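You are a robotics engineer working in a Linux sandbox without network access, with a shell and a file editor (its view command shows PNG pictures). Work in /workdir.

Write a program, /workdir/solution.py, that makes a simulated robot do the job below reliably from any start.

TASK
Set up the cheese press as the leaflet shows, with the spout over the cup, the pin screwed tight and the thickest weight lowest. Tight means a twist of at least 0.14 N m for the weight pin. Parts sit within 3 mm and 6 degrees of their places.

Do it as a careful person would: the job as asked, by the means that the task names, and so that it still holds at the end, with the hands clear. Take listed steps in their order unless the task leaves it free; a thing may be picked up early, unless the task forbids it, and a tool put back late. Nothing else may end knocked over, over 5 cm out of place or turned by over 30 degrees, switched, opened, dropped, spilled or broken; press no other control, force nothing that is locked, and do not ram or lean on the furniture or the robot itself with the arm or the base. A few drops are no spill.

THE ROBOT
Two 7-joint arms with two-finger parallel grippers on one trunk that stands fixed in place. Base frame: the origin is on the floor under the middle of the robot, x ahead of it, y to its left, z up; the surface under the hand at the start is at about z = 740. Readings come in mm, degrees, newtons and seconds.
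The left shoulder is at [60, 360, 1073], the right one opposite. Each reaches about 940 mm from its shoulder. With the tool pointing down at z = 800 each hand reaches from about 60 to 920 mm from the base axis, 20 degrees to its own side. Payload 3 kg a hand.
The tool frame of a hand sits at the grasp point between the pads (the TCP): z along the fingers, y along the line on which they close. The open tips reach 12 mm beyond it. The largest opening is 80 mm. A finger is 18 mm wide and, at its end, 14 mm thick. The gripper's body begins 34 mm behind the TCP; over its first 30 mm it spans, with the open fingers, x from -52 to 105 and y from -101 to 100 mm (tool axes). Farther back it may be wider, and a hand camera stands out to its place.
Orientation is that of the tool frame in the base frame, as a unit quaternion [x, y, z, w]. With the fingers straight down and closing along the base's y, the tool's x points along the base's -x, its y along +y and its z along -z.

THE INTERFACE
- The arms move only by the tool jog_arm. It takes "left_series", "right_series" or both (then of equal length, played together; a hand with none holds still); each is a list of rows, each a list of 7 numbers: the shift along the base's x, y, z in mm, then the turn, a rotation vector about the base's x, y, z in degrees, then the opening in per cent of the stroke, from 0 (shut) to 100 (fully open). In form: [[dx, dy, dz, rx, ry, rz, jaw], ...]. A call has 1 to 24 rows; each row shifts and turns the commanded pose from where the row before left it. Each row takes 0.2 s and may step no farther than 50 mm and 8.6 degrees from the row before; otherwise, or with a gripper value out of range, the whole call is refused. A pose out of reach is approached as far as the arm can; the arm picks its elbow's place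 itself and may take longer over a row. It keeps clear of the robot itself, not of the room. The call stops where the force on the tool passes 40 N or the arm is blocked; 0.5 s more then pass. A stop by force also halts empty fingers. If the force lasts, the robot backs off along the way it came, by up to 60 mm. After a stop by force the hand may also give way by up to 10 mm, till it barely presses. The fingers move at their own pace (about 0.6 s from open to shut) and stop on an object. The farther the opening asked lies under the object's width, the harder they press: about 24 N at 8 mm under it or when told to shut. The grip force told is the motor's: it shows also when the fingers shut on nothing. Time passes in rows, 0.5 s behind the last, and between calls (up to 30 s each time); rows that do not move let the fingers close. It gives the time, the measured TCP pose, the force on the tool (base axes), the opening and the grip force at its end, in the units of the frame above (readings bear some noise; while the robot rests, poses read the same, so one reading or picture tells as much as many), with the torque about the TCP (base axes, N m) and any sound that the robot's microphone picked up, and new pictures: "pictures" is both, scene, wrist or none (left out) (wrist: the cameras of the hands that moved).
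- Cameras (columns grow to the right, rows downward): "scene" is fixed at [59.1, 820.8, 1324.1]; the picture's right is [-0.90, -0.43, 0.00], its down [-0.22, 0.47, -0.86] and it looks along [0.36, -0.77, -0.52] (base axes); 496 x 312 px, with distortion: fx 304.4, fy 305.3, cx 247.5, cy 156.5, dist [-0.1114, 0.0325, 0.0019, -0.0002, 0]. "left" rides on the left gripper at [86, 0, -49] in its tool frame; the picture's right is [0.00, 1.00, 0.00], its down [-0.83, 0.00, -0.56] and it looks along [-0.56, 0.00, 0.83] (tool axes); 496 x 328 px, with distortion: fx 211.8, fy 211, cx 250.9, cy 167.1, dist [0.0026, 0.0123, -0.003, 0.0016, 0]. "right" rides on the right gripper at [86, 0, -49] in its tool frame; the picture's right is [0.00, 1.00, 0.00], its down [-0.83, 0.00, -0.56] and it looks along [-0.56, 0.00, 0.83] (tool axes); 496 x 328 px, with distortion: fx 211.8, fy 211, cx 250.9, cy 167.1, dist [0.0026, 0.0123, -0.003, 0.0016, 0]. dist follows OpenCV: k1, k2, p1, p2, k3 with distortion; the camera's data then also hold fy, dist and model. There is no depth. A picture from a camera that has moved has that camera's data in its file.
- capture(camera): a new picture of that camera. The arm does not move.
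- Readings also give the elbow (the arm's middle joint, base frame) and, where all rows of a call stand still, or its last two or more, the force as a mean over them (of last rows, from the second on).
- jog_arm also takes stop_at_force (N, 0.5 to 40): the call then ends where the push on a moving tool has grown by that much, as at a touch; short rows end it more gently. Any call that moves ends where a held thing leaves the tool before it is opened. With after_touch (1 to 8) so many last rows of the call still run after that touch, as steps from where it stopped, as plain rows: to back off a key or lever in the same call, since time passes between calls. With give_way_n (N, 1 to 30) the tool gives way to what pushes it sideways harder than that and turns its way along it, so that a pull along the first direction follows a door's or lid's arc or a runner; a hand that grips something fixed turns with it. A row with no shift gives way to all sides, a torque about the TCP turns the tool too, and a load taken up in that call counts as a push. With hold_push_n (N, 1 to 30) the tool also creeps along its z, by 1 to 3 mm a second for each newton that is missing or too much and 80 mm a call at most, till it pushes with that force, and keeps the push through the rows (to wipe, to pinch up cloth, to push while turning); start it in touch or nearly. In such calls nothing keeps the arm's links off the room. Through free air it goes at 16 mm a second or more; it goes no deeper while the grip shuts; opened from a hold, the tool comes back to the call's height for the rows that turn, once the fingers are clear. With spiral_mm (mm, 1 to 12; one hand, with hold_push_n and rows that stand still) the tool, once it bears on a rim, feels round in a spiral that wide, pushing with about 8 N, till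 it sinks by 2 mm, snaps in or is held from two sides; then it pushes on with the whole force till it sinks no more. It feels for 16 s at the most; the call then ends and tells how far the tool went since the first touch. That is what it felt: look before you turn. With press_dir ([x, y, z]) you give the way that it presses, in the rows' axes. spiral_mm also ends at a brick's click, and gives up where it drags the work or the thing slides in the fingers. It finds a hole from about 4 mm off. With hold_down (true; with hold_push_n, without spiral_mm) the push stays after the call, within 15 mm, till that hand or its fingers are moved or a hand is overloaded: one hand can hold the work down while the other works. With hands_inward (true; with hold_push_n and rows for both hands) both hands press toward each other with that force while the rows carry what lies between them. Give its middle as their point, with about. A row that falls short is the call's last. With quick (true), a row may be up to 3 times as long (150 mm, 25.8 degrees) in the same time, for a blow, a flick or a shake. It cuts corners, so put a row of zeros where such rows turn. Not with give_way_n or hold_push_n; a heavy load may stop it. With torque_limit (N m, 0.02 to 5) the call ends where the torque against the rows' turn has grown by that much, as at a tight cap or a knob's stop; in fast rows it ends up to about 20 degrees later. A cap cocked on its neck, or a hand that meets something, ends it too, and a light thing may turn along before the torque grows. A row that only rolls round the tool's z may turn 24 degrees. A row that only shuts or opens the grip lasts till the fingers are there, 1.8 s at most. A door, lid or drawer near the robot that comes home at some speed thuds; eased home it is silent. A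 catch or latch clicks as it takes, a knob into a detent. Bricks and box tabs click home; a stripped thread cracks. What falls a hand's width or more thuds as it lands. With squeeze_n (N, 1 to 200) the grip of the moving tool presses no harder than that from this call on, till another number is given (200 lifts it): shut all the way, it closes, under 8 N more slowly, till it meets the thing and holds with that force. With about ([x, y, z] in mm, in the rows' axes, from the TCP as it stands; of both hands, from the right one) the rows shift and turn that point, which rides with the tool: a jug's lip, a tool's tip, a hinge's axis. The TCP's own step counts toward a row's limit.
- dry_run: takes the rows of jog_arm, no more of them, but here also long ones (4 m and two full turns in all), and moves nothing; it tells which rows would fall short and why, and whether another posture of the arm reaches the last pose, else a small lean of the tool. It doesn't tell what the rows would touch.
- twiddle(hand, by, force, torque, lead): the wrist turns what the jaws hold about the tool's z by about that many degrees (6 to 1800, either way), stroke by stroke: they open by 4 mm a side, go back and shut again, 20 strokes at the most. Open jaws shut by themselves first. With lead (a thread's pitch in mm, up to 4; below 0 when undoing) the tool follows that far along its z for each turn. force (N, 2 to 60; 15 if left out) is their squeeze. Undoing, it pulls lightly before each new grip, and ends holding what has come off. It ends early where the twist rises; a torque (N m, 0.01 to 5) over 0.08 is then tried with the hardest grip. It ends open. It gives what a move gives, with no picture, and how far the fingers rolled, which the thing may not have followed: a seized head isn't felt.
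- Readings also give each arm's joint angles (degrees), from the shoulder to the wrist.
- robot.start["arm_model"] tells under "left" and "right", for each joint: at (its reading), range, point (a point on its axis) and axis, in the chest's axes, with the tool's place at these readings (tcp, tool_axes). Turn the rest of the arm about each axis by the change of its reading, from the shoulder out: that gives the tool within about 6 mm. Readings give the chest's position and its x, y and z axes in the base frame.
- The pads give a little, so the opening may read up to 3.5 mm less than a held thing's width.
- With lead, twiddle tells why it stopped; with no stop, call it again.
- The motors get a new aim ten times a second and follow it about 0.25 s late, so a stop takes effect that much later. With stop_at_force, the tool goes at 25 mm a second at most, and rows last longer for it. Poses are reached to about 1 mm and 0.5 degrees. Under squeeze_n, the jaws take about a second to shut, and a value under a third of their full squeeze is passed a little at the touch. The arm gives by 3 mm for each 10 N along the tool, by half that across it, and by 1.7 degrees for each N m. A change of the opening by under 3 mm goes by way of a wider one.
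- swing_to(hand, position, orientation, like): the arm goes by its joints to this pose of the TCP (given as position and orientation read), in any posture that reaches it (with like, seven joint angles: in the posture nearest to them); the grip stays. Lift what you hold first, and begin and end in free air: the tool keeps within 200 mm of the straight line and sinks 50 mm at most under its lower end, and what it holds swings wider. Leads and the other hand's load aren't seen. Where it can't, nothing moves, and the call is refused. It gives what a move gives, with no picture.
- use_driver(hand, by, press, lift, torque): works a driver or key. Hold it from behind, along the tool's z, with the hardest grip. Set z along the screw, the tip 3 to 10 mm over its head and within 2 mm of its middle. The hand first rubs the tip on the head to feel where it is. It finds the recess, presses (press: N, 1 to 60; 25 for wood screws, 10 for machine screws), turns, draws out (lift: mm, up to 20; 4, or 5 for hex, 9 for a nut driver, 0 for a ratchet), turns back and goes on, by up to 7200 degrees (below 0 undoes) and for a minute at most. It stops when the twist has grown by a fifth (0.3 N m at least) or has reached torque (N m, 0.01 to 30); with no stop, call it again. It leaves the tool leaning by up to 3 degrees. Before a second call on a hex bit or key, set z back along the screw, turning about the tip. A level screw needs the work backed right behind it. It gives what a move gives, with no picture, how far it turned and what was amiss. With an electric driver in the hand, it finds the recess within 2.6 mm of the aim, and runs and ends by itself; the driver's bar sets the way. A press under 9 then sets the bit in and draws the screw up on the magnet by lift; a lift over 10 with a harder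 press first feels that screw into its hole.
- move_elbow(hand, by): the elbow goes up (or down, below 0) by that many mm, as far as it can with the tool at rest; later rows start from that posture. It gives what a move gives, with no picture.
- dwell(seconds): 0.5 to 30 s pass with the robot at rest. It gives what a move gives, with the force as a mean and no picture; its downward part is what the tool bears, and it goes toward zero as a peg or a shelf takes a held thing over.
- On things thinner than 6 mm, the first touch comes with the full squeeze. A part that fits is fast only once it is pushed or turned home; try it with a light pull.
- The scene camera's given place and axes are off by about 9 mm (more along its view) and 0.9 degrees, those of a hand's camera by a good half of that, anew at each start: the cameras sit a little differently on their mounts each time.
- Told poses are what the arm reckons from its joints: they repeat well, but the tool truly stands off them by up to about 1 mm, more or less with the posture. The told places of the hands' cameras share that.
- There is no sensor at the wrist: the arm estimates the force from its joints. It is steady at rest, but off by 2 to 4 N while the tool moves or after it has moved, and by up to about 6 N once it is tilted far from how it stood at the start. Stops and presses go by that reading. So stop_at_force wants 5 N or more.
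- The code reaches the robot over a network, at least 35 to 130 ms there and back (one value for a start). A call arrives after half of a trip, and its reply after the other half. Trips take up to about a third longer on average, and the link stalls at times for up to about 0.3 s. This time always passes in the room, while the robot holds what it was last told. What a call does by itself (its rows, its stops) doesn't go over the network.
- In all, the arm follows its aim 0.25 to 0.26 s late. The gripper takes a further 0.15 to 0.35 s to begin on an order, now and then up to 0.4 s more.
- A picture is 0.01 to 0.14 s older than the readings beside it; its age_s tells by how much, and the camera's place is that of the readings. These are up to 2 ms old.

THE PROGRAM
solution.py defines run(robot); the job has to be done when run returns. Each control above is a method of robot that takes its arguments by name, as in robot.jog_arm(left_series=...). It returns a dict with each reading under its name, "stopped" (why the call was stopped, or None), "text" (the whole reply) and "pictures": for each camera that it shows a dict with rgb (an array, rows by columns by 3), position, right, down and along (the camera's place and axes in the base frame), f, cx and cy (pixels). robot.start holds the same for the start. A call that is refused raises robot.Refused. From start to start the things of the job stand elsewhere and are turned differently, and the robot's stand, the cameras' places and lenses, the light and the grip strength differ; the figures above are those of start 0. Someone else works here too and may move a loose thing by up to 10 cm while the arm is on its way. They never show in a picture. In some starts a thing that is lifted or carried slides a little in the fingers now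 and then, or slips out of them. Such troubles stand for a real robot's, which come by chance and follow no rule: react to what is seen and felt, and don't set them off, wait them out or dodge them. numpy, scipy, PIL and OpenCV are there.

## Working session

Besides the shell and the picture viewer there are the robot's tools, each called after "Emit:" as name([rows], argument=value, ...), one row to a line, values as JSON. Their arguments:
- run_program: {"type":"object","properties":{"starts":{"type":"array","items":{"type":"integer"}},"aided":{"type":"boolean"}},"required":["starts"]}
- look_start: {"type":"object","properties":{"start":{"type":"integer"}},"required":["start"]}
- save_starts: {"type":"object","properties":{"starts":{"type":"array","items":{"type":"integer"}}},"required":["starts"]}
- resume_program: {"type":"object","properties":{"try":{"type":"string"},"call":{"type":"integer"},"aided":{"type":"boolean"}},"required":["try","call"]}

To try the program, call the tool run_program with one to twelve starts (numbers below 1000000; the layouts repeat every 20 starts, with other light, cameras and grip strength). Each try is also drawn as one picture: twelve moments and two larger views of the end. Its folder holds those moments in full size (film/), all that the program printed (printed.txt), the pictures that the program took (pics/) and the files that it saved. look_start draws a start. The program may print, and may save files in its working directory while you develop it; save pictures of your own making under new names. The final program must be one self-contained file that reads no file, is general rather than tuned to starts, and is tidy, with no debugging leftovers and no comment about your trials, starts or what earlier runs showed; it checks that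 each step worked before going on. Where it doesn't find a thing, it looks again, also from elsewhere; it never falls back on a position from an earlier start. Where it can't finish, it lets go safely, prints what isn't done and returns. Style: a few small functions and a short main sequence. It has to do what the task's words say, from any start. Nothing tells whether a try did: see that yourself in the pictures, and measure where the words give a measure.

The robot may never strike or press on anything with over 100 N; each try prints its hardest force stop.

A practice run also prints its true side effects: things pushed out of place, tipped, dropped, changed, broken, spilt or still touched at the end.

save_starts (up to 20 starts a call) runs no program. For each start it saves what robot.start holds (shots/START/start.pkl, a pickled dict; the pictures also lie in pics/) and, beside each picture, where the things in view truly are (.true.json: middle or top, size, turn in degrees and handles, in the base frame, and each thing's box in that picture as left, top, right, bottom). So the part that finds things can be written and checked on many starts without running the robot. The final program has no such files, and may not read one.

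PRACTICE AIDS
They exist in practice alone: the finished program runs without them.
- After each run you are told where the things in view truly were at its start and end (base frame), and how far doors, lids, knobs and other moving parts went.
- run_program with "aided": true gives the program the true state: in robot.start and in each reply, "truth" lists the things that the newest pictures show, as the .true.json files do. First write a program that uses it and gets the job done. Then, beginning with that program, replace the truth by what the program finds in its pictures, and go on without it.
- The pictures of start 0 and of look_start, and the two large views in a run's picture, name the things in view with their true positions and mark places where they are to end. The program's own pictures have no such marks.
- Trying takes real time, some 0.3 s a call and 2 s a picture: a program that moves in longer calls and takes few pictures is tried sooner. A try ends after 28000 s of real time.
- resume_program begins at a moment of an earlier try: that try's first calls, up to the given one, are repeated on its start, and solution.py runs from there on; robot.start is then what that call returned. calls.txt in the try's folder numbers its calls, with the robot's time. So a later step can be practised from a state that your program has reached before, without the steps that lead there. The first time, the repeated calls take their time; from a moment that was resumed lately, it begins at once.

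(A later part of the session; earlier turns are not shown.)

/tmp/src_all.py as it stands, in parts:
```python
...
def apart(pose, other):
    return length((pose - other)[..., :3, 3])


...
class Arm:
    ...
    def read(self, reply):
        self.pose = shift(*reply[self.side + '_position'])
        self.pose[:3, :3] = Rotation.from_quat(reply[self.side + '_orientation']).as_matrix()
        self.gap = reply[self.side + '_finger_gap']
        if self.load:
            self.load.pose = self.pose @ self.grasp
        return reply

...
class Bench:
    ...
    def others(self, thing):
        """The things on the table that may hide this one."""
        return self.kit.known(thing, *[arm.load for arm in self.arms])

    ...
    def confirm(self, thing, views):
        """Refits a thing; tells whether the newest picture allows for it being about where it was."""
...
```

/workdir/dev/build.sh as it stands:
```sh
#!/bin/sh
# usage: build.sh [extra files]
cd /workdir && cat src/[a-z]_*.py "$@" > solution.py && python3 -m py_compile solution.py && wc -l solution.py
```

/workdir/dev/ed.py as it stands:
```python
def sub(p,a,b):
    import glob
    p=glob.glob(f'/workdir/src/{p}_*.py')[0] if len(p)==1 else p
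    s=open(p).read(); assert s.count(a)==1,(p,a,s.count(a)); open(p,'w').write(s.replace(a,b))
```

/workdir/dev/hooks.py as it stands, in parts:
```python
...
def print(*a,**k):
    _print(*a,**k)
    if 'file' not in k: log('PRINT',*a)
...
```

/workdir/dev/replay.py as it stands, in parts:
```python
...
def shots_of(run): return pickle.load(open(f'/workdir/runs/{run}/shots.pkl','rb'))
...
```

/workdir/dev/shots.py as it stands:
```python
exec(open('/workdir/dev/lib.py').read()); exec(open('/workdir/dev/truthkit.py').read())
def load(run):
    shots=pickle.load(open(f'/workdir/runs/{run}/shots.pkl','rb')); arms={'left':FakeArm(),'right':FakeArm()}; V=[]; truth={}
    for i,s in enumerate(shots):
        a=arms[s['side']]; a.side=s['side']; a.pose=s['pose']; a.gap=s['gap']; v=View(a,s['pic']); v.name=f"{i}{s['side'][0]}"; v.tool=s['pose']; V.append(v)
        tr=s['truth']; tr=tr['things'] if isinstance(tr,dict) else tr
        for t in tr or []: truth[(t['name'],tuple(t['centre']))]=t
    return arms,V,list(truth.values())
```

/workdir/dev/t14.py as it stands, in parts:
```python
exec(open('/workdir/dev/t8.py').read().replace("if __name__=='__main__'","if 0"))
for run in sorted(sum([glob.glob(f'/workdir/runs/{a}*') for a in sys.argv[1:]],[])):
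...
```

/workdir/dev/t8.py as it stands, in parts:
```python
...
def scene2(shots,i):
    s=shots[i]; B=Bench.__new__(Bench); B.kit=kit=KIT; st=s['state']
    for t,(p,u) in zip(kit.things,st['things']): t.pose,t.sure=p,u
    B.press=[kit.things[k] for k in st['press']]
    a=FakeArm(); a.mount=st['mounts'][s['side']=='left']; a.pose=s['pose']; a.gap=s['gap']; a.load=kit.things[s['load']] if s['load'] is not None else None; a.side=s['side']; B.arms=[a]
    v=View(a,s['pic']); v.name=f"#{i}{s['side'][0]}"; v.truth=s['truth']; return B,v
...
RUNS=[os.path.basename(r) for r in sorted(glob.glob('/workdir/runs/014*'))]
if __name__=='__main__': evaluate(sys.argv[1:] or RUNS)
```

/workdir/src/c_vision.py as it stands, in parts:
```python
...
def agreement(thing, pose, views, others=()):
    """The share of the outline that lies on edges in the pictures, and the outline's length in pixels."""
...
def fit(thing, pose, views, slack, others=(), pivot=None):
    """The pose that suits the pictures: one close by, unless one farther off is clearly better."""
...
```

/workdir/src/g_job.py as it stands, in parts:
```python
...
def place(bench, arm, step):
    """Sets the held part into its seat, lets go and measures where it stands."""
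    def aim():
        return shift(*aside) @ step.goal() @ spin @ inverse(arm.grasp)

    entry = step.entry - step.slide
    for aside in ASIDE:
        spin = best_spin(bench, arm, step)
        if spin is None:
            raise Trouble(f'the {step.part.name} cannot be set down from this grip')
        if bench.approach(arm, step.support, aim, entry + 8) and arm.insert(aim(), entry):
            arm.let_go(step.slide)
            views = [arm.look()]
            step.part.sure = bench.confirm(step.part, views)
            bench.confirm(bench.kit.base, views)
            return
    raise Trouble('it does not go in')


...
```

```bash
cd /workdir && export OMP_NUM_THREADS=1 && cat dev/replay.py && cat > dev/t16.py <<'EOF'
exec(open('/workdir/dev/t8.py').read().replace("if __name__=='__main__'","if 0"))
for run in sys.argv[1:]:
    S=shots_of(run); n=len(S); vs=[]
    for i in range(n-3,n):
        B,v=scene2(S,i); vs.append(v)
    if len(B.press)<15: print(run,'incomplete'); continue
    B.confirm(B.kit.base,vs); out=[]
    for p in B.press:
        a=agreement(p,p.pose,vs,B.others(p)); p0=p.pose
        pose=fit(p,p.pose,vs,[3,3,1.5,.5,.5,2 if p.period else .01],B.others(p)); b=agreement(p,pose,vs,B.others(p))
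        out.append(f"{p.name[:5]} {a[0]:.2f}>{b[0]:.2f}/{b[1]:.0f}/{apart(pose,p0):.1f}")
    print(run,' '.join(out))
EOF
python3 dev/t16.py $(ls runs | grep -E '^01[45]') 016_start49
```

```text
exec(open('/workdir/dev/shots.py').read())
def shots_of(run): return pickle.load(open(f'/workdir/runs/{run}/shots.pkl','rb'))
def scene(shots,i,mounts=None):
    """bench, view for shot i with the state just after the picture"""
    s=shots[i]; B=Bench.__new__(Bench); B.kit=kit=Kit(); st=s['state']
    for t,(p,u) in zip(kit.things,st['things']): t.pose,t.sure=p,u
    B.press=[kit.things[k] for k in st['press']]
    a=FakeArm(); a.mount=(mounts or st['mounts'])[s['side']=='left']; a.pose=s['pose']; a.gap=s['gap']; a.load=kit.things[s['load']] if s['load'] is not None else None; a.side=s['side']; B.arms=[a]
    v=View(a,s['pic']); v.name=f"#{i}{s['side'][0]}"; v.truth=s['truth']; return B,v
def zoom(v,items,point,half=45,sc=5,others=(),plain=False):
    c=v.project(np.array([point],float))[0]; im=overlay(v,[] if plain else items,others,sc=sc,mask=False)
    H,W=im.shape[:2]; x,y=int(W-(c[0]+.5)*sc),int(H-(c[1]+.5)*sc); h=half*sc
    im=np.pad(im,((2*h,2*h),(2*h,2*h),(0,0)))[y+h:y+3*h,x+h:x+3*h].copy(); cv2.putText(im,v.name,(3,12),0,.45,(255,255,0)); return im
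014_start1 base 0.76>0.76/1003/0.1 cup 0.85>0.89/462/1.1 post 0.23>0.72/163/2.3 post 0.27>0.80/179/2.6 post 0.15>0.84/186/3.0 post 0.43>0.73/184/2.2 tray 0.63>0.61/428/0.6 mould 0.00>0.00/0/0.0 follo 0.00>0.00/0/0.0 pushe 0.00>0.00/0/0.0 plate 0.73>0.83/2601/1.4 pin 0.43>0.81/350/1.8 thick 0.70>0.90/326/1.7 mediu 0.58>0.90/376/1.6 thin  0.65>0.88/992/1.4
014_start10 base 0.86>0.86/1034/0.3 cup 0.85>0.84/134/0.3 post 0.80>0.82/174/0.8 post 0.43>0.78/192/1.8 post 0.31>0.81/180/2.0 post 0.25>0.79/182/2.1 tray 0.77>0.77/147/0.7 mould 0.00>0.00/0/0.0 follo 0.00>0.00/0/0.0 pushe 0.00>0.00/0/0.0 plate 0.88>0.89/2672/0.8 pin 0.65>0.84/341/1.5 thick 0.93>0.91/392/0.9 mediu 0.77>0.88/516/1.0 thin  0.88>0.88/993/0.7
014_start12 incomplete
014_start17 base 0.76>0.76/1518/0.3 cup 0.78>0.89/457/1.7 post 0.32>0.76/183/2.1 post 0.24>0.80/186/3.1 post 0.28>0.83/200/2.9 post 0.40>0.78/198/3.2 tray 0.49>0.61/449/2.1 mould 0.54>0.57/26/1.1 follo 0.00>0.00/0/0.0 pushe 0.00>0.00/0/0.0 plate 0.73>0.91/2615/1.7 pin 0.65>0.83/333/2.0 thick 0.81>0.93/462/2.0 mediu 0.74>0.90/496/2.0 thin  0.67>0.90/1008/1.6
014_start6 base 0.69>0.67/1425/0.3 cup 0.57>0.80/600/2.8 post 0.17>0.86/181/2.7 post 0.13>0.72/179/3.5 post 0.29>0.79/189/2.6 post 0.30>0.75/180/2.0 tray 0.59>0.65/442/1.0 mould 0.00>0.00/0/0.0 follo 0.00>0.00/0/0.0 pushe 0.00>0.00/0/0.0 plate 0.80>0.82/2679/0.7 pin 0.62>0.81/349/1.7 thick 0.76>0.92/465/1.7 mediu 0.86>0.86/363/0.8 thin  0.85>0.89/991/0.9
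014_start8 base 0.77>0.78/1140/0.2 cup 0.89>0.94/447/1.2 post 0.30>0.80/173/3.5 post 0.45>0.77/173/1.7 post 0.20>0.84/179/4.4 post 0.18>0.74/178/3.8 tray 0.51>0.53/401/1.1 mould 0.00>0.00/0/0.0 follo 0.00>0.00/0/0.0 pushe 0.00>0.00/0/0.0 plate 0.80>0.90/2515/2.7 pin 0.64>0.88/342/1.7 thick 0.80>0.94/424/2.3 mediu 0.88>0.87/399/0.7 thin  0.63>0.87/970/2.3
015_start12 base 0.78>0.79/1368/0.1 cup 0.72>0.89/466/1.8 post 0.69>0.71/167/1.0 post 0.76>0.78/174/0.5 post 0.80>0.83/188/1.3 post 0.55>0.71/191/1.3 tray 0.54>0.53/441/1.0 mould 0.00>0.00/0/0.0 follo 0.00>0.00/0/0.0 pushe 0.00>0.00/0/0.0 plate 0.81>0.86/2720/0.8 pin 0.74>0.84/345/1.5 thick 0.89>0.90/449/1.3 mediu 0.86>0.90/503/0.9 thin  0.82>0.86/1008/0.8
015_start20 base 0.72>0.73/1442/0.6 cup 0.66>0.83/439/1.7 post 0.63>0.63/186/1.5 post 0.82>0.83/190/0.7 post 0.78>0.82/195/1.3 post 0.74>0.72/191/0.2 tray 0.57>0.62/494/0.3 mould 0.44>0.36/11/1.0 follo 0.00>0.00/0/0.0 pushe 0.00>0.00/0/0.0 plate 0.70>0.84/2788/1.6 pin 0.62>0.80/361/1.3 thick 0.47>0.90/383/2.1 mediu 0.43>0.90/537/1.9 thin  0.87>0.87/1027/0.7
015_start22 base 0.67>0.67/1077/0.8 cup 0.80>0.88/497/1.7 post 0.79>0.80/185/1.1 post 0.75>0.78/186/1.2 post 0.72>0.87/194/1.7 post 0.78>0.81/192/1.1 tray 0.54>0.54/460/0.5 mould 0.00>0.00/0/0.0 follo 0.00>0.00/0/0.0 pushe 0.00>0.00/0/0.0 plate 0.86>0.86/2677/0.9 pin 0.33>0.87/361/3.2 thick 0.84>0.93/499/1.6 mediu 0.91>0.90/537/1.5 thin  0.85>0.86/996/1.2
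015_start23 base 0.83>0.81/1455/0.6 cup 0.77>0.90/474/1.8 post 0.53>0.68/171/1.1 post 0.79>0.80/181/1.4 post 0.52>0.86/184/1.8 post 0.59>0.82/190/1.7 tray 0.70>0.71/455/0.9 mould 0.00>0.00/0/0.0 follo 0.00>0.00/0/0.0 pushe 0.00>0.00/0/0.0 plate 0.73>0.89/2888/1.3 pin 0.40>0.84/340/2.4 thick 0.87>0.90/485/1.4 mediu 0.83>0.88/424/1.4 thin  0.48>0.88/957/1.9
015_start24 base 0.72>0.72/951/0.2 cup 0.71>0.82/485/1.9 post 0.21>0.76/182/3.7 post 0.33>0.75/169/2.6 post 0.34>0.84/192/3.1 post 0.28>0.79/186/3.4 tray 0.51>0.50/413/0.5 mould 0.07>0.00/0/2.5 follo 0.00>0.00/0/0.0 pushe 0.00>0.00/0/0.0 plate 0.84>0.88/2637/0.7 pin 0.71>0.80/351/1.7 thick 0.84>0.88/378/1.2 mediu 0.69>0.88/463/1.2 thin  0.81>0.84/1016/0.7
015_start25 base 0.80>0.81/1363/0.4 cup 0.76>0.81/466/1.8 post 0.71>0.71/164/0.7 post 0.64>0.76/171/1.1 post 0.82>0.83/176/1.1 post 0.76>0.76/185/0.6 tray 0.59>0.56/501/1.6 mould 0.30>0.39/13/0.7 follo 0.00>0.00/0/0.0 pushe 0.00>0.00/0/0.0 plate 0.86>0.88/2688/0.8 pin 0.75>0.83/332/1.2 thick 0.89>0.93/460/1.5 mediu 0.82>0.87/490/1.3 thin  0.86>0.89/983/0.7
015_start27 incomplete
015_start29 base 0.68>0.67/979/0.1 cup 0.59>0.88/472/2.4 post 0.72>0.74/172/0.9 post 0.68>0.75/178/1.2 post 0.81>0.85/194/0.7 post 0.55>0.81/191/1.7 tray 0.45>0.49/432/1.0 mould 0.00>0.00/0/0.0 follo 0.00>0.00/0/0.0 pushe 0.00>0.00/0/0.0 plate 0.82>0.89/2683/1.1 pin 0.52>0.79/361/1.8 thick 0.81>0.91/447/1.4 mediu 0.69>0.90/518/1.6 thin  0.87>0.87/1034/0.7
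015_start31 base 0.78>0.78/1099/0.1 cup 0.77>0.91/471/2.1 post 0.72>0.76/169/0.9 post 0.79>0.81/183/0.8 post 0.84>0.87/180/0.6 post 0.78>0.82/192/1.1 tray 0.65>0.65/483/0.7 mould 0.47>0.43/15/0.8 follo 0.00>0.00/0/0.0 pushe 0.00>0.00/0/0.0 plate 0.87>0.89/2474/0.8 pin 0.85>0.87/347/1.1 thick 0.90>0.95/460/1.5 mediu 0.86>0.90/470/1.0 thin  0.86>0.89/1015/0.7
015_start35 base 0.79>0.79/1376/0.1 cup 0.75>0.85/485/1.8 post 0.39>0.74/164/2.3 post 0.60>0.80/167/1.4 post 0.62>0.83/177/1.1 post 0.81>0.83/181/0.5 tray 0.47>0.47/442/0.4 mould 0.37>0.44/19/1.5 follo 0.00>0.00/0/0.0 pushe 0.00>0.00/0/0.0 plate 0.33>0.89/2602/3.0 pin 0.83>0.85/335/0.8 thick 0.87>0.94/416/0.6 mediu 0.88>0.89/507/0.6 thin  0.71>0.87/977/1.4
016_start49 base 0.71>0.72/1260/0.1 cup 0.66>0.89/454/2.5 post 0.27>0.74/165/2.6 post 0.62>0.72/170/1.1 post 0.19>0.83/187/2.6 post 0.72>0.82/182/1.5 tray 0.57>0.59/436/1.3 mould 0.00>0.00/0/3.1 follo 0.00>0.00/0/0.0 pushe 0.00>0.00/0/0.0 plate 0.86>0.87/2669/0.9 pin 0.57>0.80/335/1.6 thick 0.48>0.92/406/2.2 mediu 0.82>0.90/365/0.9 thin  0.59>0.86/987/1.5
```

```bash
cd /workdir && export OMP_NUM_THREADS=1 && cat > /tmp/e.py <<'EOF'
exec(open('/workdir/dev/ed.py').read())
sub('g','''    bench.confirm(bench.kit.base, views)
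    amiss =''','''    for part in bench.press:
        bench.confirm(part, views)
    amiss =''')
EOF
python3 /tmp/e.py && sh dev/build.sh dev/hooks.py
```

```text
1387 solution.py
```

Emit:
run_program(starts=[33,34,36,38,39,21,28,26,30,37,32,47], aided=true)

```text
start 33: the program ran to its end; ended at 992 s after 491 calls; force stops 0; side effects: none; picture: runs/017_start33/film.png
truly, at the start (base frame, mm): press base middle [568.0, -82.0, 767.0], turned -90.0 degrees; guide post middle [667.0, -252.0, 834.0], turned -90.0 degrees; guide post middle [667.0, -307.0, 834.0], turned -90.0 degrees; guide post middle [667.0, -362.0, 834.0], turned -90.0 degrees; guide post middle [667.0, -417.0, 834.0], turned -90.0 degrees; drip tray middle [450.0, 127.0, 758.0], turned 49.0 degrees; filled cheese mould middle [529.0, 324.0, 788.0], turned 117.0 degrees; mould follower middle [557.0, -267.0, 765.0], turned -90.0 degrees; pusher block middle [497.0, -568.0, 760.0], turned 141.0 degrees; press plate middle [673.0, 154.0, 780.0], turned -91.0 degrees; thick weight middle [411.0, -462.0, 763.0], turned 47.0 degrees; medium weight middle [592.0, -445.0, 757.0], turned -84.0 degrees; thin weight middle [437.0, -372.0, 754.0], turned -90.0 degrees; whey cup middle [585.0, -557.0, 765.0], turned 155.0 degrees; weight pin middle [499.0, -350.0, 777.0], turned 53.0 degrees; parts board middle [542.0, -372.0, 754.0], turned -90.0 degrees
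truly, at the end (base frame, mm): press base middle [568.0, -82.0, 767.0], turned -90.0 degrees; guide post middle [647.0, -157.0, 854.0], turned -101.0 degrees; guide post middle [557.0, -7.0, 854.0], turned -56.0 degrees; guide post middle [647.0, -7.0, 854.0], turned -11.0 degrees; guide post middle [557.0, -157.0, 854.0], turned 101.0 degrees; drip tray middle [584.0, -83.0, 800.0], turned -89.0 degrees; filled cheese mould middle [602.0, -82.0, 834.0], turned 61.0 degrees; pusher block middle [602.0, -83.0, 879.0], turned -109.0 degrees; press plate middle [602.0, -81.0, 922.0], turned -90.0 degrees; thick weight middle [602.0, -81.0, 928.0], turned 93.0 degrees; medium weight middle [602.0, -81.0, 952.0], turned -49.0 degrees; thin weight middle [602.0, -81.0, 967.0], turned -65.0 degrees; whey cup middle [498.0, -82.0, 765.0], turned -121.0 degrees; weight pin middle [602.0, -81.0, 962.0], turned 79.0 degrees; parts board middle [542.0, -372.0, 754.0], turned -90.0 degrees
post: it slipped out of the fingers
The press is set up.

start 34: the program ran to its end; ended at 944 s after 439 calls; force stops 0; side effects: none; picture: runs/017_start34/film.png
truly, at the start (base frame, mm): press base middle [518.0, -77.0, 767.0], turned -94.0 degrees; guide post middle [617.0, -252.0, 834.0], turned -90.0 degrees; guide post middle [617.0, -307.0, 834.0], turned -90.0 degrees; guide post middle [617.0, -362.0, 834.0], turned -90.0 degrees; guide post middle [617.0, -417.0, 834.0], turned -90.0 degrees; drip tray middle [407.0, 131.0, 758.0], turned -13.0 degrees; filled cheese mould middle [333.0, 306.0, 788.0], turned 41.0 degrees; mould follower middle [330.0, -474.0, 765.0], turned 138.0 degrees; pusher block middle [355.0, -35.0, 760.0], turned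 -172.0 degrees; press plate middle [587.0, 192.0, 780.0], turned -84.0 degrees; thick weight middle [445.0, -558.0, 760.0], turned 169.0 degrees; medium weight middle [422.0, -267.0, 757.0], turned -94.0 degrees; thin weight middle [439.0, -454.0, 754.0], turned 23.0 degrees; whey cup middle [339.0, -257.0, 769.0], turned 168.0 degrees; weight pin middle [534.0, -617.0, 769.0], turned 51.0 degrees; parts board middle [493.0, 227.0, 748.0], turned -84.0 degrees
truly, at the end (base frame, mm): press base middle [518.0, -77.0, 767.0], turned -94.0 degrees; guide post middle [602.0, -7.0, 854.0], turned -105.0 degrees; guide post middle [592.0, -157.0, 854.0], turned -105.0 degrees; guide post middle [512.0, -1.0, 854.0], turned -15.0 degrees; guide post middle [502.0, -151.0, 854.0], turned -60.0 degrees; drip tray middle [535.0, -78.0, 800.0], turned -94.0 degrees; filled cheese mould middle [551.0, -79.0, 834.0], turned 32.0 degrees; press plate middle [552.0, -80.0, 922.0], turned -94.0 degrees; thick weight middle [551.0, -80.0, 928.0], turned -85.0 degrees; medium weight middle [551.0, -80.0, 952.0], turned -74.0 degrees; thin weight middle [551.0, -80.0, 967.0], turned 69.0 degrees; whey cup middle [448.0, -72.0, 765.0], turned -137.0 degrees; weight pin middle [552.0, -80.0, 962.0], turned 111.0 degrees; parts board middle [492.0, -372.0, 754.0], turned -90.0 degrees
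The press is set up.

start 36: the program ran to its end; ended at 1034 s after 494 calls; force stops 0; side effects: none; picture: runs/017_start36/film.png
truly, at the start (base frame, mm): press base middle [668.0, -32.0, 767.0], turned -90.0 degrees; guide post middle [767.0, -202.0, 834.0], turned -90.0 degrees; guide post middle [767.0, -257.0, 834.0], turned -90.0 degrees; guide post middle [767.0, -312.0, 834.0], turned -90.0 degrees; guide post middle [767.0, -367.0, 834.0], turned -90.0 degrees; drip tray middle [563.0, 167.0, 758.0], turned -86.0 degrees; filled cheese mould middle [578.0, 352.0, 788.0], turned -1.0 degrees; mould follower middle [892.0, -349.0, 757.0], turned -86.0 degrees; pusher block middle [659.0, -281.0, 768.0], turned -86.0 degrees; press plate middle [789.0, 280.0, 779.0], turned -179.0 degrees; thick weight middle [524.0, -539.0, 755.0], turned 130.0 degrees; medium weight middle [509.0, -212.0, 757.0], turned -177.0 degrees; thin weight middle [584.0, -307.0, 754.0], turned 9.0 degrees; whey cup middle [694.0, -556.0, 761.0], turned 107.0 degrees; weight pin middle [723.0, -162.0, 777.0], turned 75.0 degrees; parts board middle [634.0, 257.0, 748.0], turned -86.0 degrees
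truly, at the end (base frame, mm): press base middle [667.0, -32.0, 767.0], turned -90.0 degrees; guide post middle [657.0, 43.0, 854.0], turned -101.0 degrees; guide post middle [747.0, 43.0, 854.0], turned -102.0 degrees; guide post middle [747.0, -107.0, 854.0], turned -101.0 degrees; guide post middle [657.0, -107.0, 854.0], turned -56.0 degrees; drip tray middle [683.0, -33.0, 800.0], turned -85.0 degrees; filled cheese mould middle [701.0, -32.0, 834.0], turned -65.0 degrees; mould follower middle [701.0, -32.0, 866.0], turned 8.0 degrees; press plate middle [701.0, -32.0, 922.0], turned 90.0 degrees; thick weight middle [701.0, -31.0, 928.0], turned 176.0 degrees; medium weight middle [702.0, -32.0, 952.0], turned -170.0 degrees; thin weight middle [702.0, -33.0, 967.0], turned 29.0 degrees; whey cup middle [598.0, -32.0, 765.0], turned 127.0 degrees; weight pin middle [701.0, -32.0, 962.0], turned -5.0 degrees
mould: it slipped out of the fingers
follower: the follower does not sit in its place
The press is set up.

start 38: the program ran to its end; ended at 907 s after 447 calls; force stops 0; side effects: none; picture: runs/017_start38/film.png
truly, at the start (base frame, mm): press base middle [600.0, -9.0, 767.0], turned -93.0 degrees; guide post middle [667.0, -202.0, 834.0], turned -90.0 degrees; guide post middle [667.0, -257.0, 834.0], turned -90.0 degrees; guide post middle [667.0, -312.0, 834.0], turned -90.0 degrees; guide post middle [667.0, -367.0, 834.0], turned -90.0 degrees; drip tray middle [470.0, 181.0, 758.0], turned -89.0 degrees; filled cheese mould middle [402.0, 330.0, 788.0], turned -38.0 degrees; mould follower middle [404.0, -196.0, 765.0], turned 119.0 degrees; pusher block middle [481.0, -549.0, 760.0], turned -35.0 degrees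; press plate middle [636.0, 237.0, 780.0], turned -89.0 degrees; thick weight middle [405.0, -401.0, 763.0], turned -72.0 degrees; medium weight middle [532.0, -446.0, 757.0], turned -85.0 degrees; thin weight middle [424.0, -64.0, 746.0], turned 138.0 degrees; whey cup middle [767.0, -472.0, 761.0], turned -47.0 degrees; weight pin middle [553.0, -375.0, 777.0], turned -9.0 degrees; parts board middle [546.0, 281.0, 748.0], turned -89.0 degrees
truly, at the end (base frame, mm): press base middle [600.0, -9.0, 767.0], turned -93.0 degrees; guide post middle [676.0, -87.0, 854.0], turned -104.0 degrees; guide post middle [586.0, -84.0, 854.0], turned -81.0 degrees; guide post middle [593.0, 66.0, 854.0], turned -91.0 degrees; guide post middle [683.0, 62.0, 854.0], turned -15.0 degrees; drip tray middle [616.0, -10.0, 800.0], turned -92.0 degrees; filled cheese mould middle [635.0, -10.0, 834.0], turned -51.0 degrees; pusher block middle [635.0, -11.0, 879.0], turned 76.0 degrees; press plate middle [636.0, -11.0, 922.0], turned -93.0 degrees; thick weight middle [636.0, -10.0, 928.0], turned -35.0 degrees; medium weight middle [636.0, -11.0, 952.0], turned -42.0 degrees; thin weight middle [636.0, -11.0, 967.0], turned 130.0 degrees; whey cup middle [530.0, -6.0, 765.0], turned -35.0 degrees; weight pin middle [636.0, -11.0, 962.0], turned 23.0 degrees
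The press is set up.

start 39: the program ran to its end; ended at 915 s after 646 calls; force stops 0; side effects: press platen is still touched; picture: runs/017_start39/film.png
truly, at the start (base frame, mm): press base middle [594.0, 27.0, 767.0], turned -89.0 degrees; guide post middle [717.0, -152.0, 834.0], turned -90.0 degrees; guide post middle [717.0, -207.0, 834.0], turned -90.0 degrees; guide post middle [717.0, -262.0, 834.0], turned -90.0 degrees; guide post middle [717.0, -317.0, 834.0], turned -90.0 degrees; drip tray middle [534.0, 254.0, 758.0], turned -85.0 degrees; filled cheese mould middle [474.0, 398.0, 788.0], turned -89.0 degrees; mould follower middle [607.0, -167.0, 765.0], turned -90.0 degrees; pusher block middle [569.0, -487.0, 760.0], turned -179.0 degrees; press plate middle [696.0, 426.0, 776.0], turned 174.0 degrees; thick weight middle [696.0, -483.0, 755.0], turned -94.0 degrees; medium weight middle [577.0, -266.0, 757.0], turned 158.0 degrees; thin weight middle [426.0, -292.0, 754.0], turned -66.0 degrees; whey cup middle [541.0, -415.0, 769.0], turned -13.0 degrees; weight pin middle [638.0, -383.0, 777.0], turned -128.0 degrees; parts board middle [605.0, 345.0, 748.0], turned -85.0 degrees
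truly, at the end (base frame, mm): press base middle [594.0, 27.0, 767.0], turned -89.0 degrees; guide post middle [674.0, -47.0, 854.0], turned -84.0 degrees; guide post middle [672.0, 103.0, 854.0], turned -95.0 degrees; guide post middle [582.0, 102.0, 854.0], turned -89.0 degrees; guide post middle [584.0, -48.0, 854.0], turned -64.0 degrees; drip tray middle [610.0, 26.0, 800.0], turned -89.0 degrees; filled cheese mould middle [628.0, 27.0, 834.0], turned -138.0 degrees; pusher block middle [628.0, 27.0, 879.0], turned -83.0 degrees; press plate middle [604.0, 344.0, 780.0], turned 95.0 degrees; thick weight middle [696.0, -483.0, 755.0], turned -94.0 degrees; medium weight middle [577.0, -266.0, 757.0], turned 158.0 degrees; thin weight middle [426.0, -292.0, 754.0], turned -66.0 degrees; whey cup middle [524.0, 26.0, 765.0], turned 18.0 degrees; weight pin middle [638.0, -383.0, 777.0], turned -128.0 degrees; parts board middle [605.0, 345.0, 748.0], turned -85.0 degrees; leaflet middle [927.0, 64.0, 873.0], turned -83.0 degrees
plate: it does not go in
plate: it does not go in
plate: the arm was stopped: stopped in row 2 (left hand): the force on the tool changed by as much as was asked; the commanded pose now lies on the row's line, as far along as the tool got
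plate: it does not go in
plate: the arm was stopped: stopped in row 2 (left hand): the force on the tool changed by as much as was asked; the commanded pose now lies on the row's line, as far along as the tool got
plate: it does not go in
Stopped: the plate could not be put in place. Not done: plate, pin, thick weight, medium weight, thin weight
The hands could not be cleared: the arm was stopped: stopped in row 2 (left hand): the force on the tool changed by as much as was asked; the commanded pose now lies on the row's line, as far along as the tool got

start 21: the program ran to its end; ended at 1045 s after 497 calls; force stops 0; side effects: none; picture: runs/017_start21/film.png
truly, at the start (base frame, mm): press base middle [573.0, -31.0, 767.0], turned -88.0 degrees; guide post middle [668.0, -196.0, 834.0], turned -91.0 degrees; guide post middle [666.0, -251.0, 834.0], turned -91.0 degrees; guide post middle [665.0, -306.0, 834.0], turned -91.0 degrees; guide post middle [664.0, -361.0, 834.0], turned -91.0 degrees; drip tray middle [467.0, 154.0, 758.0], turned 86.0 degrees; filled cheese mould middle [524.0, 410.0, 788.0], turned -156.0 degrees; mould follower middle [557.0, -208.0, 765.0], turned -91.0 degrees; pusher block middle [532.0, -452.0, 768.0], turned -67.0 degrees; press plate middle [647.0, 206.0, 780.0], turned -92.0 degrees; thick weight middle [467.0, -299.0, 763.0], turned -17.0 degrees; medium weight middle [402.0, -126.0, 754.0], turned -104.0 degrees; thin weight middle [373.0, -314.0, 754.0], turned 79.0 degrees; whey cup middle [441.0, -442.0, 769.0], turned -54.0 degrees; weight pin middle [701.0, -521.0, 752.0], turned -177.0 degrees; parts board middle [559.0, 254.0, 748.0], turned -92.0 degrees
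truly, at the end (base frame, mm): press base middle [573.0, -31.0, 767.0], turned -88.0 degrees; guide post middle [560.0, 44.0, 854.0], turned -99.0 degrees; guide post middle [565.0, -106.0, 854.0], turned -77.0 degrees; guide post middle [650.0, 47.0, 854.0], turned -100.0 degrees; guide post middle [654.0, -103.0, 854.0], turned -77.0 degrees; drip tray middle [589.0, -31.0, 800.0], turned -88.0 degrees; filled cheese mould middle [608.0, -31.0, 834.0], turned 140.0 degrees; press plate middle [607.0, -30.0, 922.0], turned -88.0 degrees; thick weight middle [608.0, -30.0, 928.0], turned 5.0 degrees; medium weight middle [607.0, -29.0, 952.0], turned -143.0 degrees; thin weight middle [607.0, -30.0, 967.0], turned 102.0 degrees; whey cup middle [503.0, -34.0, 765.0], turned -38.0 degrees; weight pin middle [607.0, -30.0, 962.0], turned -76.0 degrees
The press is set up.

start 28: the program ran to its end; ended at 883 s after 707 calls; force stops 0; side effects: none; picture: runs/017_start28/film.png
truly, at the start (base frame, mm): press base middle [670.0, 32.0, 767.0], turned -87.0 degrees; guide post middle [767.0, -152.0, 834.0], turned -90.0 degrees; guide post middle [767.0, -207.0, 834.0], turned -90.0 degrees; guide post middle [767.0, -262.0, 834.0], turned -90.0 degrees; guide post middle [767.0, -317.0, 834.0], turned -90.0 degrees; drip tray middle [538.0, 273.0, 758.0], turned 57.0 degrees; filled cheese mould middle [588.0, 485.0, 788.0], turned -62.0 degrees; mould follower middle [883.0, -322.0, 757.0], turned 124.0 degrees; pusher block middle [607.0, -144.0, 768.0], turned 75.0 degrees; press plate middle [724.0, 278.0, 780.0], turned -96.0 degrees; thick weight middle [459.0, -441.0, 760.0], turned 27.0 degrees; medium weight middle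 [497.0, 51.0, 749.0], turned 58.0 degrees; thin weight middle [738.0, -478.0, 746.0], turned -1.0 degrees; whey cup middle [828.0, -496.0, 761.0], turned 27.0 degrees; weight pin middle [626.0, -482.0, 752.0], turned -180.0 degrees; parts board middle [642.0, -272.0, 754.0], turned -90.0 degrees
truly, at the end (base frame, mm): press base middle [670.0, 30.0, 767.0], turned -86.0 degrees; guide post middle [767.0, -152.0, 834.0], turned -90.0 degrees; guide post middle [767.0, -207.0, 834.0], turned -90.0 degrees; guide post middle [767.0, -262.0, 834.0], turned -90.0 degrees; guide post middle [767.0, -317.0, 834.0], turned -90.0 degrees; drip tray middle [538.0, 273.0, 758.0], turned 57.0 degrees; filled cheese mould middle [588.0, 485.0, 788.0], turned -62.0 degrees; mould follower middle [883.0, -322.0, 757.0], turned 124.0 degrees; pusher block middle [607.0, -144.0, 768.0], turned 75.0 degrees; press plate middle [724.0, 278.0, 780.0], turned -96.0 degrees; thick weight middle [459.0, -441.0, 760.0], turned 27.0 degrees; medium weight middle [497.0, 51.0, 749.0], turned 58.0 degrees; thin weight middle [738.0, -478.0, 746.0], turned -1.0 degrees; whey cup middle [553.0, -183.0, 769.0], turned 65.0 degrees; weight pin middle [626.0, -482.0, 752.0], turned -180.0 degrees
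cup: it does not go in
cup: it does not go in
cup: it does not go in
cup: it does not go in
cup: it does not go in
cup: it does not go in
Stopped: the cup could not be put in place. Not done: cup, post, post, post, post, tray, mould, follower, pusher, plate, pin, thick weight, medium weight, thin weight

start 26: the program ran to its end; ended at 949 s after 449 calls; force stops 0; side effects: none; picture: runs/017_start26/film.png
truly, at the start (base frame, mm): press base middle [470.0, -128.0, 767.0], turned -1.0 degrees; guide post middle [617.0, -302.0, 834.0], turned -90.0 degrees; guide post middle [617.0, -357.0, 834.0], turned -90.0 degrees; guide post middle [617.0, -412.0, 834.0], turned -90.0 degrees; guide post middle [617.0, -467.0, 834.0], turned -90.0 degrees; drip tray middle [419.0, 91.0, 758.0], turned -7.0 degrees; filled cheese mould middle [493.0, 310.0, 788.0], turned -179.0 degrees; mould follower middle [686.0, -648.0, 757.0], turned 131.0 degrees; pusher block middle [470.0, -284.0, 768.0], turned 86.0 degrees; press plate middle [598.0, 144.0, 780.0], turned -84.0 degrees; thick weight middle [345.0, -499.0, 763.0], turned 95.0 degrees; medium weight middle [435.0, -401.0, 757.0], turned 61.0 degrees; thin weight middle [425.0, -648.0, 746.0], turned 107.0 degrees; whey cup middle [564.0, -387.0, 769.0], turned -107.0 degrees; weight pin middle [706.0, -425.0, 769.0], turned -138.0 degrees; parts board middle [492.0, -422.0, 754.0], turned -90.0 degrees
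truly, at the end (base frame, mm): press base middle [470.0, -128.0, 767.0], turned -2.0 degrees; guide post middle [397.0, -47.0, 854.0], turned -80.0 degrees; guide post middle [547.0, -50.0, 854.0], turned -103.0 degrees; guide post middle [395.0, -137.0, 854.0], turned -13.0 degrees; guide post middle [545.0, -140.0, 854.0], turned -58.0 degrees; drip tray middle [470.0, -113.0, 800.0], turned -2.0 degrees; filled cheese mould middle [471.0, -94.0, 834.0], turned 150.0 degrees; mould follower middle [471.0, -94.0, 866.0], turned 154.0 degrees; pusher block middle [471.0, -93.0, 879.0], turned 46.0 degrees; press plate middle [472.0, -92.0, 922.0], turned 178.0 degrees; thick weight middle [471.0, -93.0, 928.0], turned 154.0 degrees; medium weight middle [471.0, -93.0, 952.0], turned 99.0 degrees; thin weight middle [472.0, -93.0, 967.0], turned -162.0 degrees; whey cup middle [469.0, -198.0, 765.0], turned -28.0 degrees; weight pin middle [472.0, -92.0, 962.0], turned -110.0 degrees; parts board middle [492.0, -422.0, 754.0], turned -90.0 degrees
The press is set up.

start 30: the program ran to its end; ended at 1053 s after 496 calls; force stops 0; side effects: none; picture: runs/017_start30/film.png
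truly, at the start (base frame, mm): press base middle [432.0, -31.0, 767.0], turned -177.0 degrees; guide post middle [617.0, -202.0, 834.0], turned -90.0 degrees; guide post middle [617.0, -257.0, 834.0], turned -90.0 degrees; guide post middle [617.0, -312.0, 834.0], turned -90.0 degrees; guide post middle [617.0, -367.0, 834.0], turned -90.0 degrees; drip tray middle [413.0, 186.0, 758.0], turned 14.0 degrees; filled cheese mould middle [347.0, 389.0, 788.0], turned 54.0 degrees; mould follower middle [694.0, -373.0, 761.0], turned -78.0 degrees; pusher block middle [481.0, -557.0, 760.0], turned -63.0 degrees; press plate middle [602.0, 301.0, 778.0], turned 81.0 degrees; thick weight middle [324.0, -443.0, 763.0], turned 159.0 degrees; medium weight middle [369.0, -236.0, 757.0], turned -4.0 degrees; thin weight middle [430.0, -360.0, 754.0], turned -172.0 degrees; whey cup middle [596.0, -452.0, 769.0], turned -95.0 degrees; weight pin middle [706.0, -489.0, 769.0], turned -96.0 degrees; parts board middle [492.0, 258.0, 748.0], turned -90.0 degrees
truly, at the end (base frame, mm): press base middle [432.0, -31.0, 767.0], turned -177.0 degrees; guide post middle [511.0, -107.0, 854.0], turned -99.0 degrees; guide post middle [361.0, -114.0, 854.0], turned -98.0 degrees; guide post middle [506.0, -17.0, 854.0], turned -99.0 degrees; guide post middle [357.0, -24.0, 854.0], turned -47.0 degrees; drip tray middle [432.0, -48.0, 800.0], turned -177.0 degrees; filled cheese mould middle [433.0, -66.0, 834.0], turned -24.0 degrees; pusher block middle [431.0, -66.0, 879.0], turned -30.0 degrees; press plate middle [434.0, -65.0, 922.0], turned 3.0 degrees; thick weight middle [434.0, -65.0, 928.0], turned -149.0 degrees; medium weight middle [434.0, -65.0, 952.0], turned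 -27.0 degrees; thin weight middle [435.0, -65.0, 967.0], turned -134.0 degrees; whey cup middle [429.0, 39.0, 765.0], turned -38.0 degrees; weight pin middle [434.0, -65.0, 962.0], turned -48.0 degrees
tray: the tray cannot be set down from this grip
tray: the tray cannot be set down from this grip
The press is set up.

start 37: the program ran to its end; ended at 984 s after 459 calls; force stops 0; side effects: none; picture: runs/017_start37/film.png
truly, at the start (base frame, mm): press base middle [463.0, -82.0, 767.0], turned -90.0 degrees; guide post middle [567.0, -252.0, 834.0], turned -90.0 degrees; guide post middle [567.0, -307.0, 834.0], turned -90.0 degrees; guide post middle [567.0, -362.0, 834.0], turned -90.0 degrees; guide post middle [567.0, -417.0, 834.0], turned -90.0 degrees; drip tray middle [329.0, 178.0, 758.0], turned -102.0 degrees; filled cheese mould middle [305.0, 371.0, 788.0], turned -149.0 degrees; mould follower middle [679.0, -414.0, 757.0], turned -146.0 degrees; pusher block middle [514.0, -302.0, 768.0], turned 89.0 degrees; press plate middle [549.0, 172.0, 780.0], turned 85.0 degrees; thick weight middle [360.0, -504.0, 763.0], turned -49.0 degrees; medium weight middle [415.0, -285.0, 757.0], turned 153.0 degrees; thin weight middle [466.0, -466.0, 754.0], turned -55.0 degrees; whey cup middle [423.0, -608.0, 761.0], turned 53.0 degrees; weight pin middle [260.0, -510.0, 769.0], turned -81.0 degrees; parts board middle [442.0, -372.0, 754.0], turned -90.0 degrees
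truly, at the end (base frame, mm): press base middle [463.0, -82.0, 767.0], turned -90.0 degrees; guide post middle [543.0, -8.0, 854.0], turned -101.0 degrees; guide post middle [543.0, -157.0, 854.0], turned -101.0 degrees; guide post middle [453.0, -157.0, 854.0], turned -56.0 degrees; guide post middle [453.0, -7.0, 854.0], turned -11.0 degrees; drip tray middle [479.0, -82.0, 800.0], turned -89.0 degrees; filled cheese mould middle [498.0, -82.0, 834.0], turned -177.0 degrees; press plate middle [498.0, -84.0, 922.0], turned 89.0 degrees; thick weight middle [498.0, -84.0, 928.0], turned 10.0 degrees; medium weight middle [499.0, -84.0, 952.0], turned 163.0 degrees; thin weight middle [499.0, -84.0, 967.0], turned -8.0 degrees; whey cup middle [394.0, -83.0, 765.0], turned 93.0 degrees; weight pin middle [498.0, -84.0, 962.0], turned -12.0 degrees; parts board middle [442.0, -372.0, 754.0], turned -90.0 degrees
The press is set up.

start 32: the program ran to its end; ended at 1032 s after 506 calls; force stops 0; side effects: none; picture: runs/017_start32/film.png
truly, at the start (base frame, mm): press base middle [618.0, -32.0, 767.0], turned -90.0 degrees; guide post middle [717.0, -202.0, 834.0], turned -90.0 degrees; guide post middle [717.0, -257.0, 834.0], turned -90.0 degrees; guide post middle [717.0, -312.0, 834.0], turned -90.0 degrees; guide post middle [717.0, -367.0, 834.0], turned -90.0 degrees; drip tray middle [494.0, 143.0, 758.0], turned 88.0 degrees; filled cheese mould middle [488.0, 429.0, 786.0], turned 141.0 degrees; mould follower middle [630.0, -315.0, 765.0], turned -70.0 degrees; pusher block middle [694.0, -567.0, 760.0], turned 108.0 degrees; press plate middle [665.0, 200.0, 780.0], turned -91.0 degrees; thick weight middle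 [449.0, -464.0, 763.0], turned -109.0 degrees; medium weight middle [432.0, -126.0, 749.0], turned -34.0 degrees; thin weight middle [825.0, -326.0, 746.0], turned 122.0 degrees; whey cup middle [840.0, -428.0, 761.0], turned 168.0 degrees; weight pin middle [751.0, -116.0, 769.0], turned 67.0 degrees; parts board middle [576.0, 246.0, 748.0], turned -91.0 degrees
truly, at the end (base frame, mm): press base middle [618.0, -32.0, 767.0], turned -90.0 degrees; guide post middle [697.0, 43.0, 854.0], turned -101.0 degrees; guide post middle [696.0, -107.0, 854.0], turned -101.0 degrees; guide post middle [606.0, -107.0, 854.0], turned -79.0 degrees; guide post middle [607.0, 43.0, 854.0], turned -11.0 degrees; drip tray middle [633.0, -32.0, 800.0], turned -90.0 degrees; filled cheese mould middle [653.0, -32.0, 834.0], turned 131.0 degrees; pusher block middle [653.0, -33.0, 879.0], turned -142.0 degrees; press plate middle [651.0, -32.0, 922.0], turned -91.0 degrees; thick weight middle [651.0, -33.0, 928.0], turned -65.0 degrees; medium weight middle [651.0, -32.0, 952.0], turned -35.0 degrees; thin weight middle [651.0, -32.0, 967.0], turned 121.0 degrees; whey cup middle [548.0, -32.0, 765.0], turned 178.0 degrees; weight pin middle [651.0, -32.0, 962.0], turned 82.0 degrees
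The press is set up.

start 47: the program ran to its end; ended at 1058 s after 489 calls; force stops 0; side effects: none; picture: runs/017_start47/film.png
truly, at the start (base frame, mm): press base middle [549.0, 26.0, 767.0], turned -88.0 degrees; guide post middle [608.0, -142.0, 834.0], turned -90.0 degrees; guide post middle [608.0, -197.0, 834.0], turned -90.0 degrees; guide post middle [608.0, -252.0, 834.0], turned -90.0 degrees; guide post middle [607.0, -307.0, 834.0], turned -90.0 degrees; drip tray middle [430.0, 231.0, 758.0], turned -93.0 degrees; filled cheese mould middle [452.0, 492.0, 787.0], turned 115.0 degrees; mould follower middle [498.0, -156.0, 765.0], turned -90.0 degrees; pusher block middle [470.0, -293.0, 768.0], turned 38.0 degrees; press plate middle [600.0, 264.0, 780.0], turned -93.0 degrees; thick weight middle [362.0, -117.0, 763.0], turned 75.0 degrees; medium weight middle [359.0, 40.0, 749.0], turned -72.0 degrees; thin weight middle [442.0, -371.0, 754.0], turned 178.0 degrees; whey cup middle [560.0, -454.0, 761.0], turned 148.0 degrees; weight pin middle [476.0, -477.0, 769.0], turned -89.0 degrees; parts board middle [512.0, 313.0, 748.0], turned -93.0 degrees
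truly, at the end (base frame, mm): press base middle [549.0, 26.0, 767.0], turned -88.0 degrees; guide post middle [630.0, -47.0, 854.0], turned -100.0 degrees; guide post middle [536.0, 100.0, 854.0], turned -86.0 degrees; guide post middle [540.0, -50.0, 854.0], turned -77.0 degrees; guide post middle [626.0, 103.0, 854.0], turned -88.0 degrees; drip tray middle [565.0, 26.0, 800.0], turned -89.0 degrees; filled cheese mould middle [583.0, 27.0, 834.0], turned -18.0 degrees; press plate middle [582.0, 27.0, 922.0], turned -88.0 degrees; thick weight middle [582.0, 27.0, 928.0], turned 72.0 degrees; medium weight middle [582.0, 28.0, 952.0], turned -60.0 degrees; thin weight middle [582.0, 28.0, 967.0], turned -142.0 degrees; whey cup middle [479.0, 23.0, 765.0], turned 166.0 degrees; weight pin middle [582.0, 27.0, 962.0], turned -38.0 degrees
The press is set up.
```

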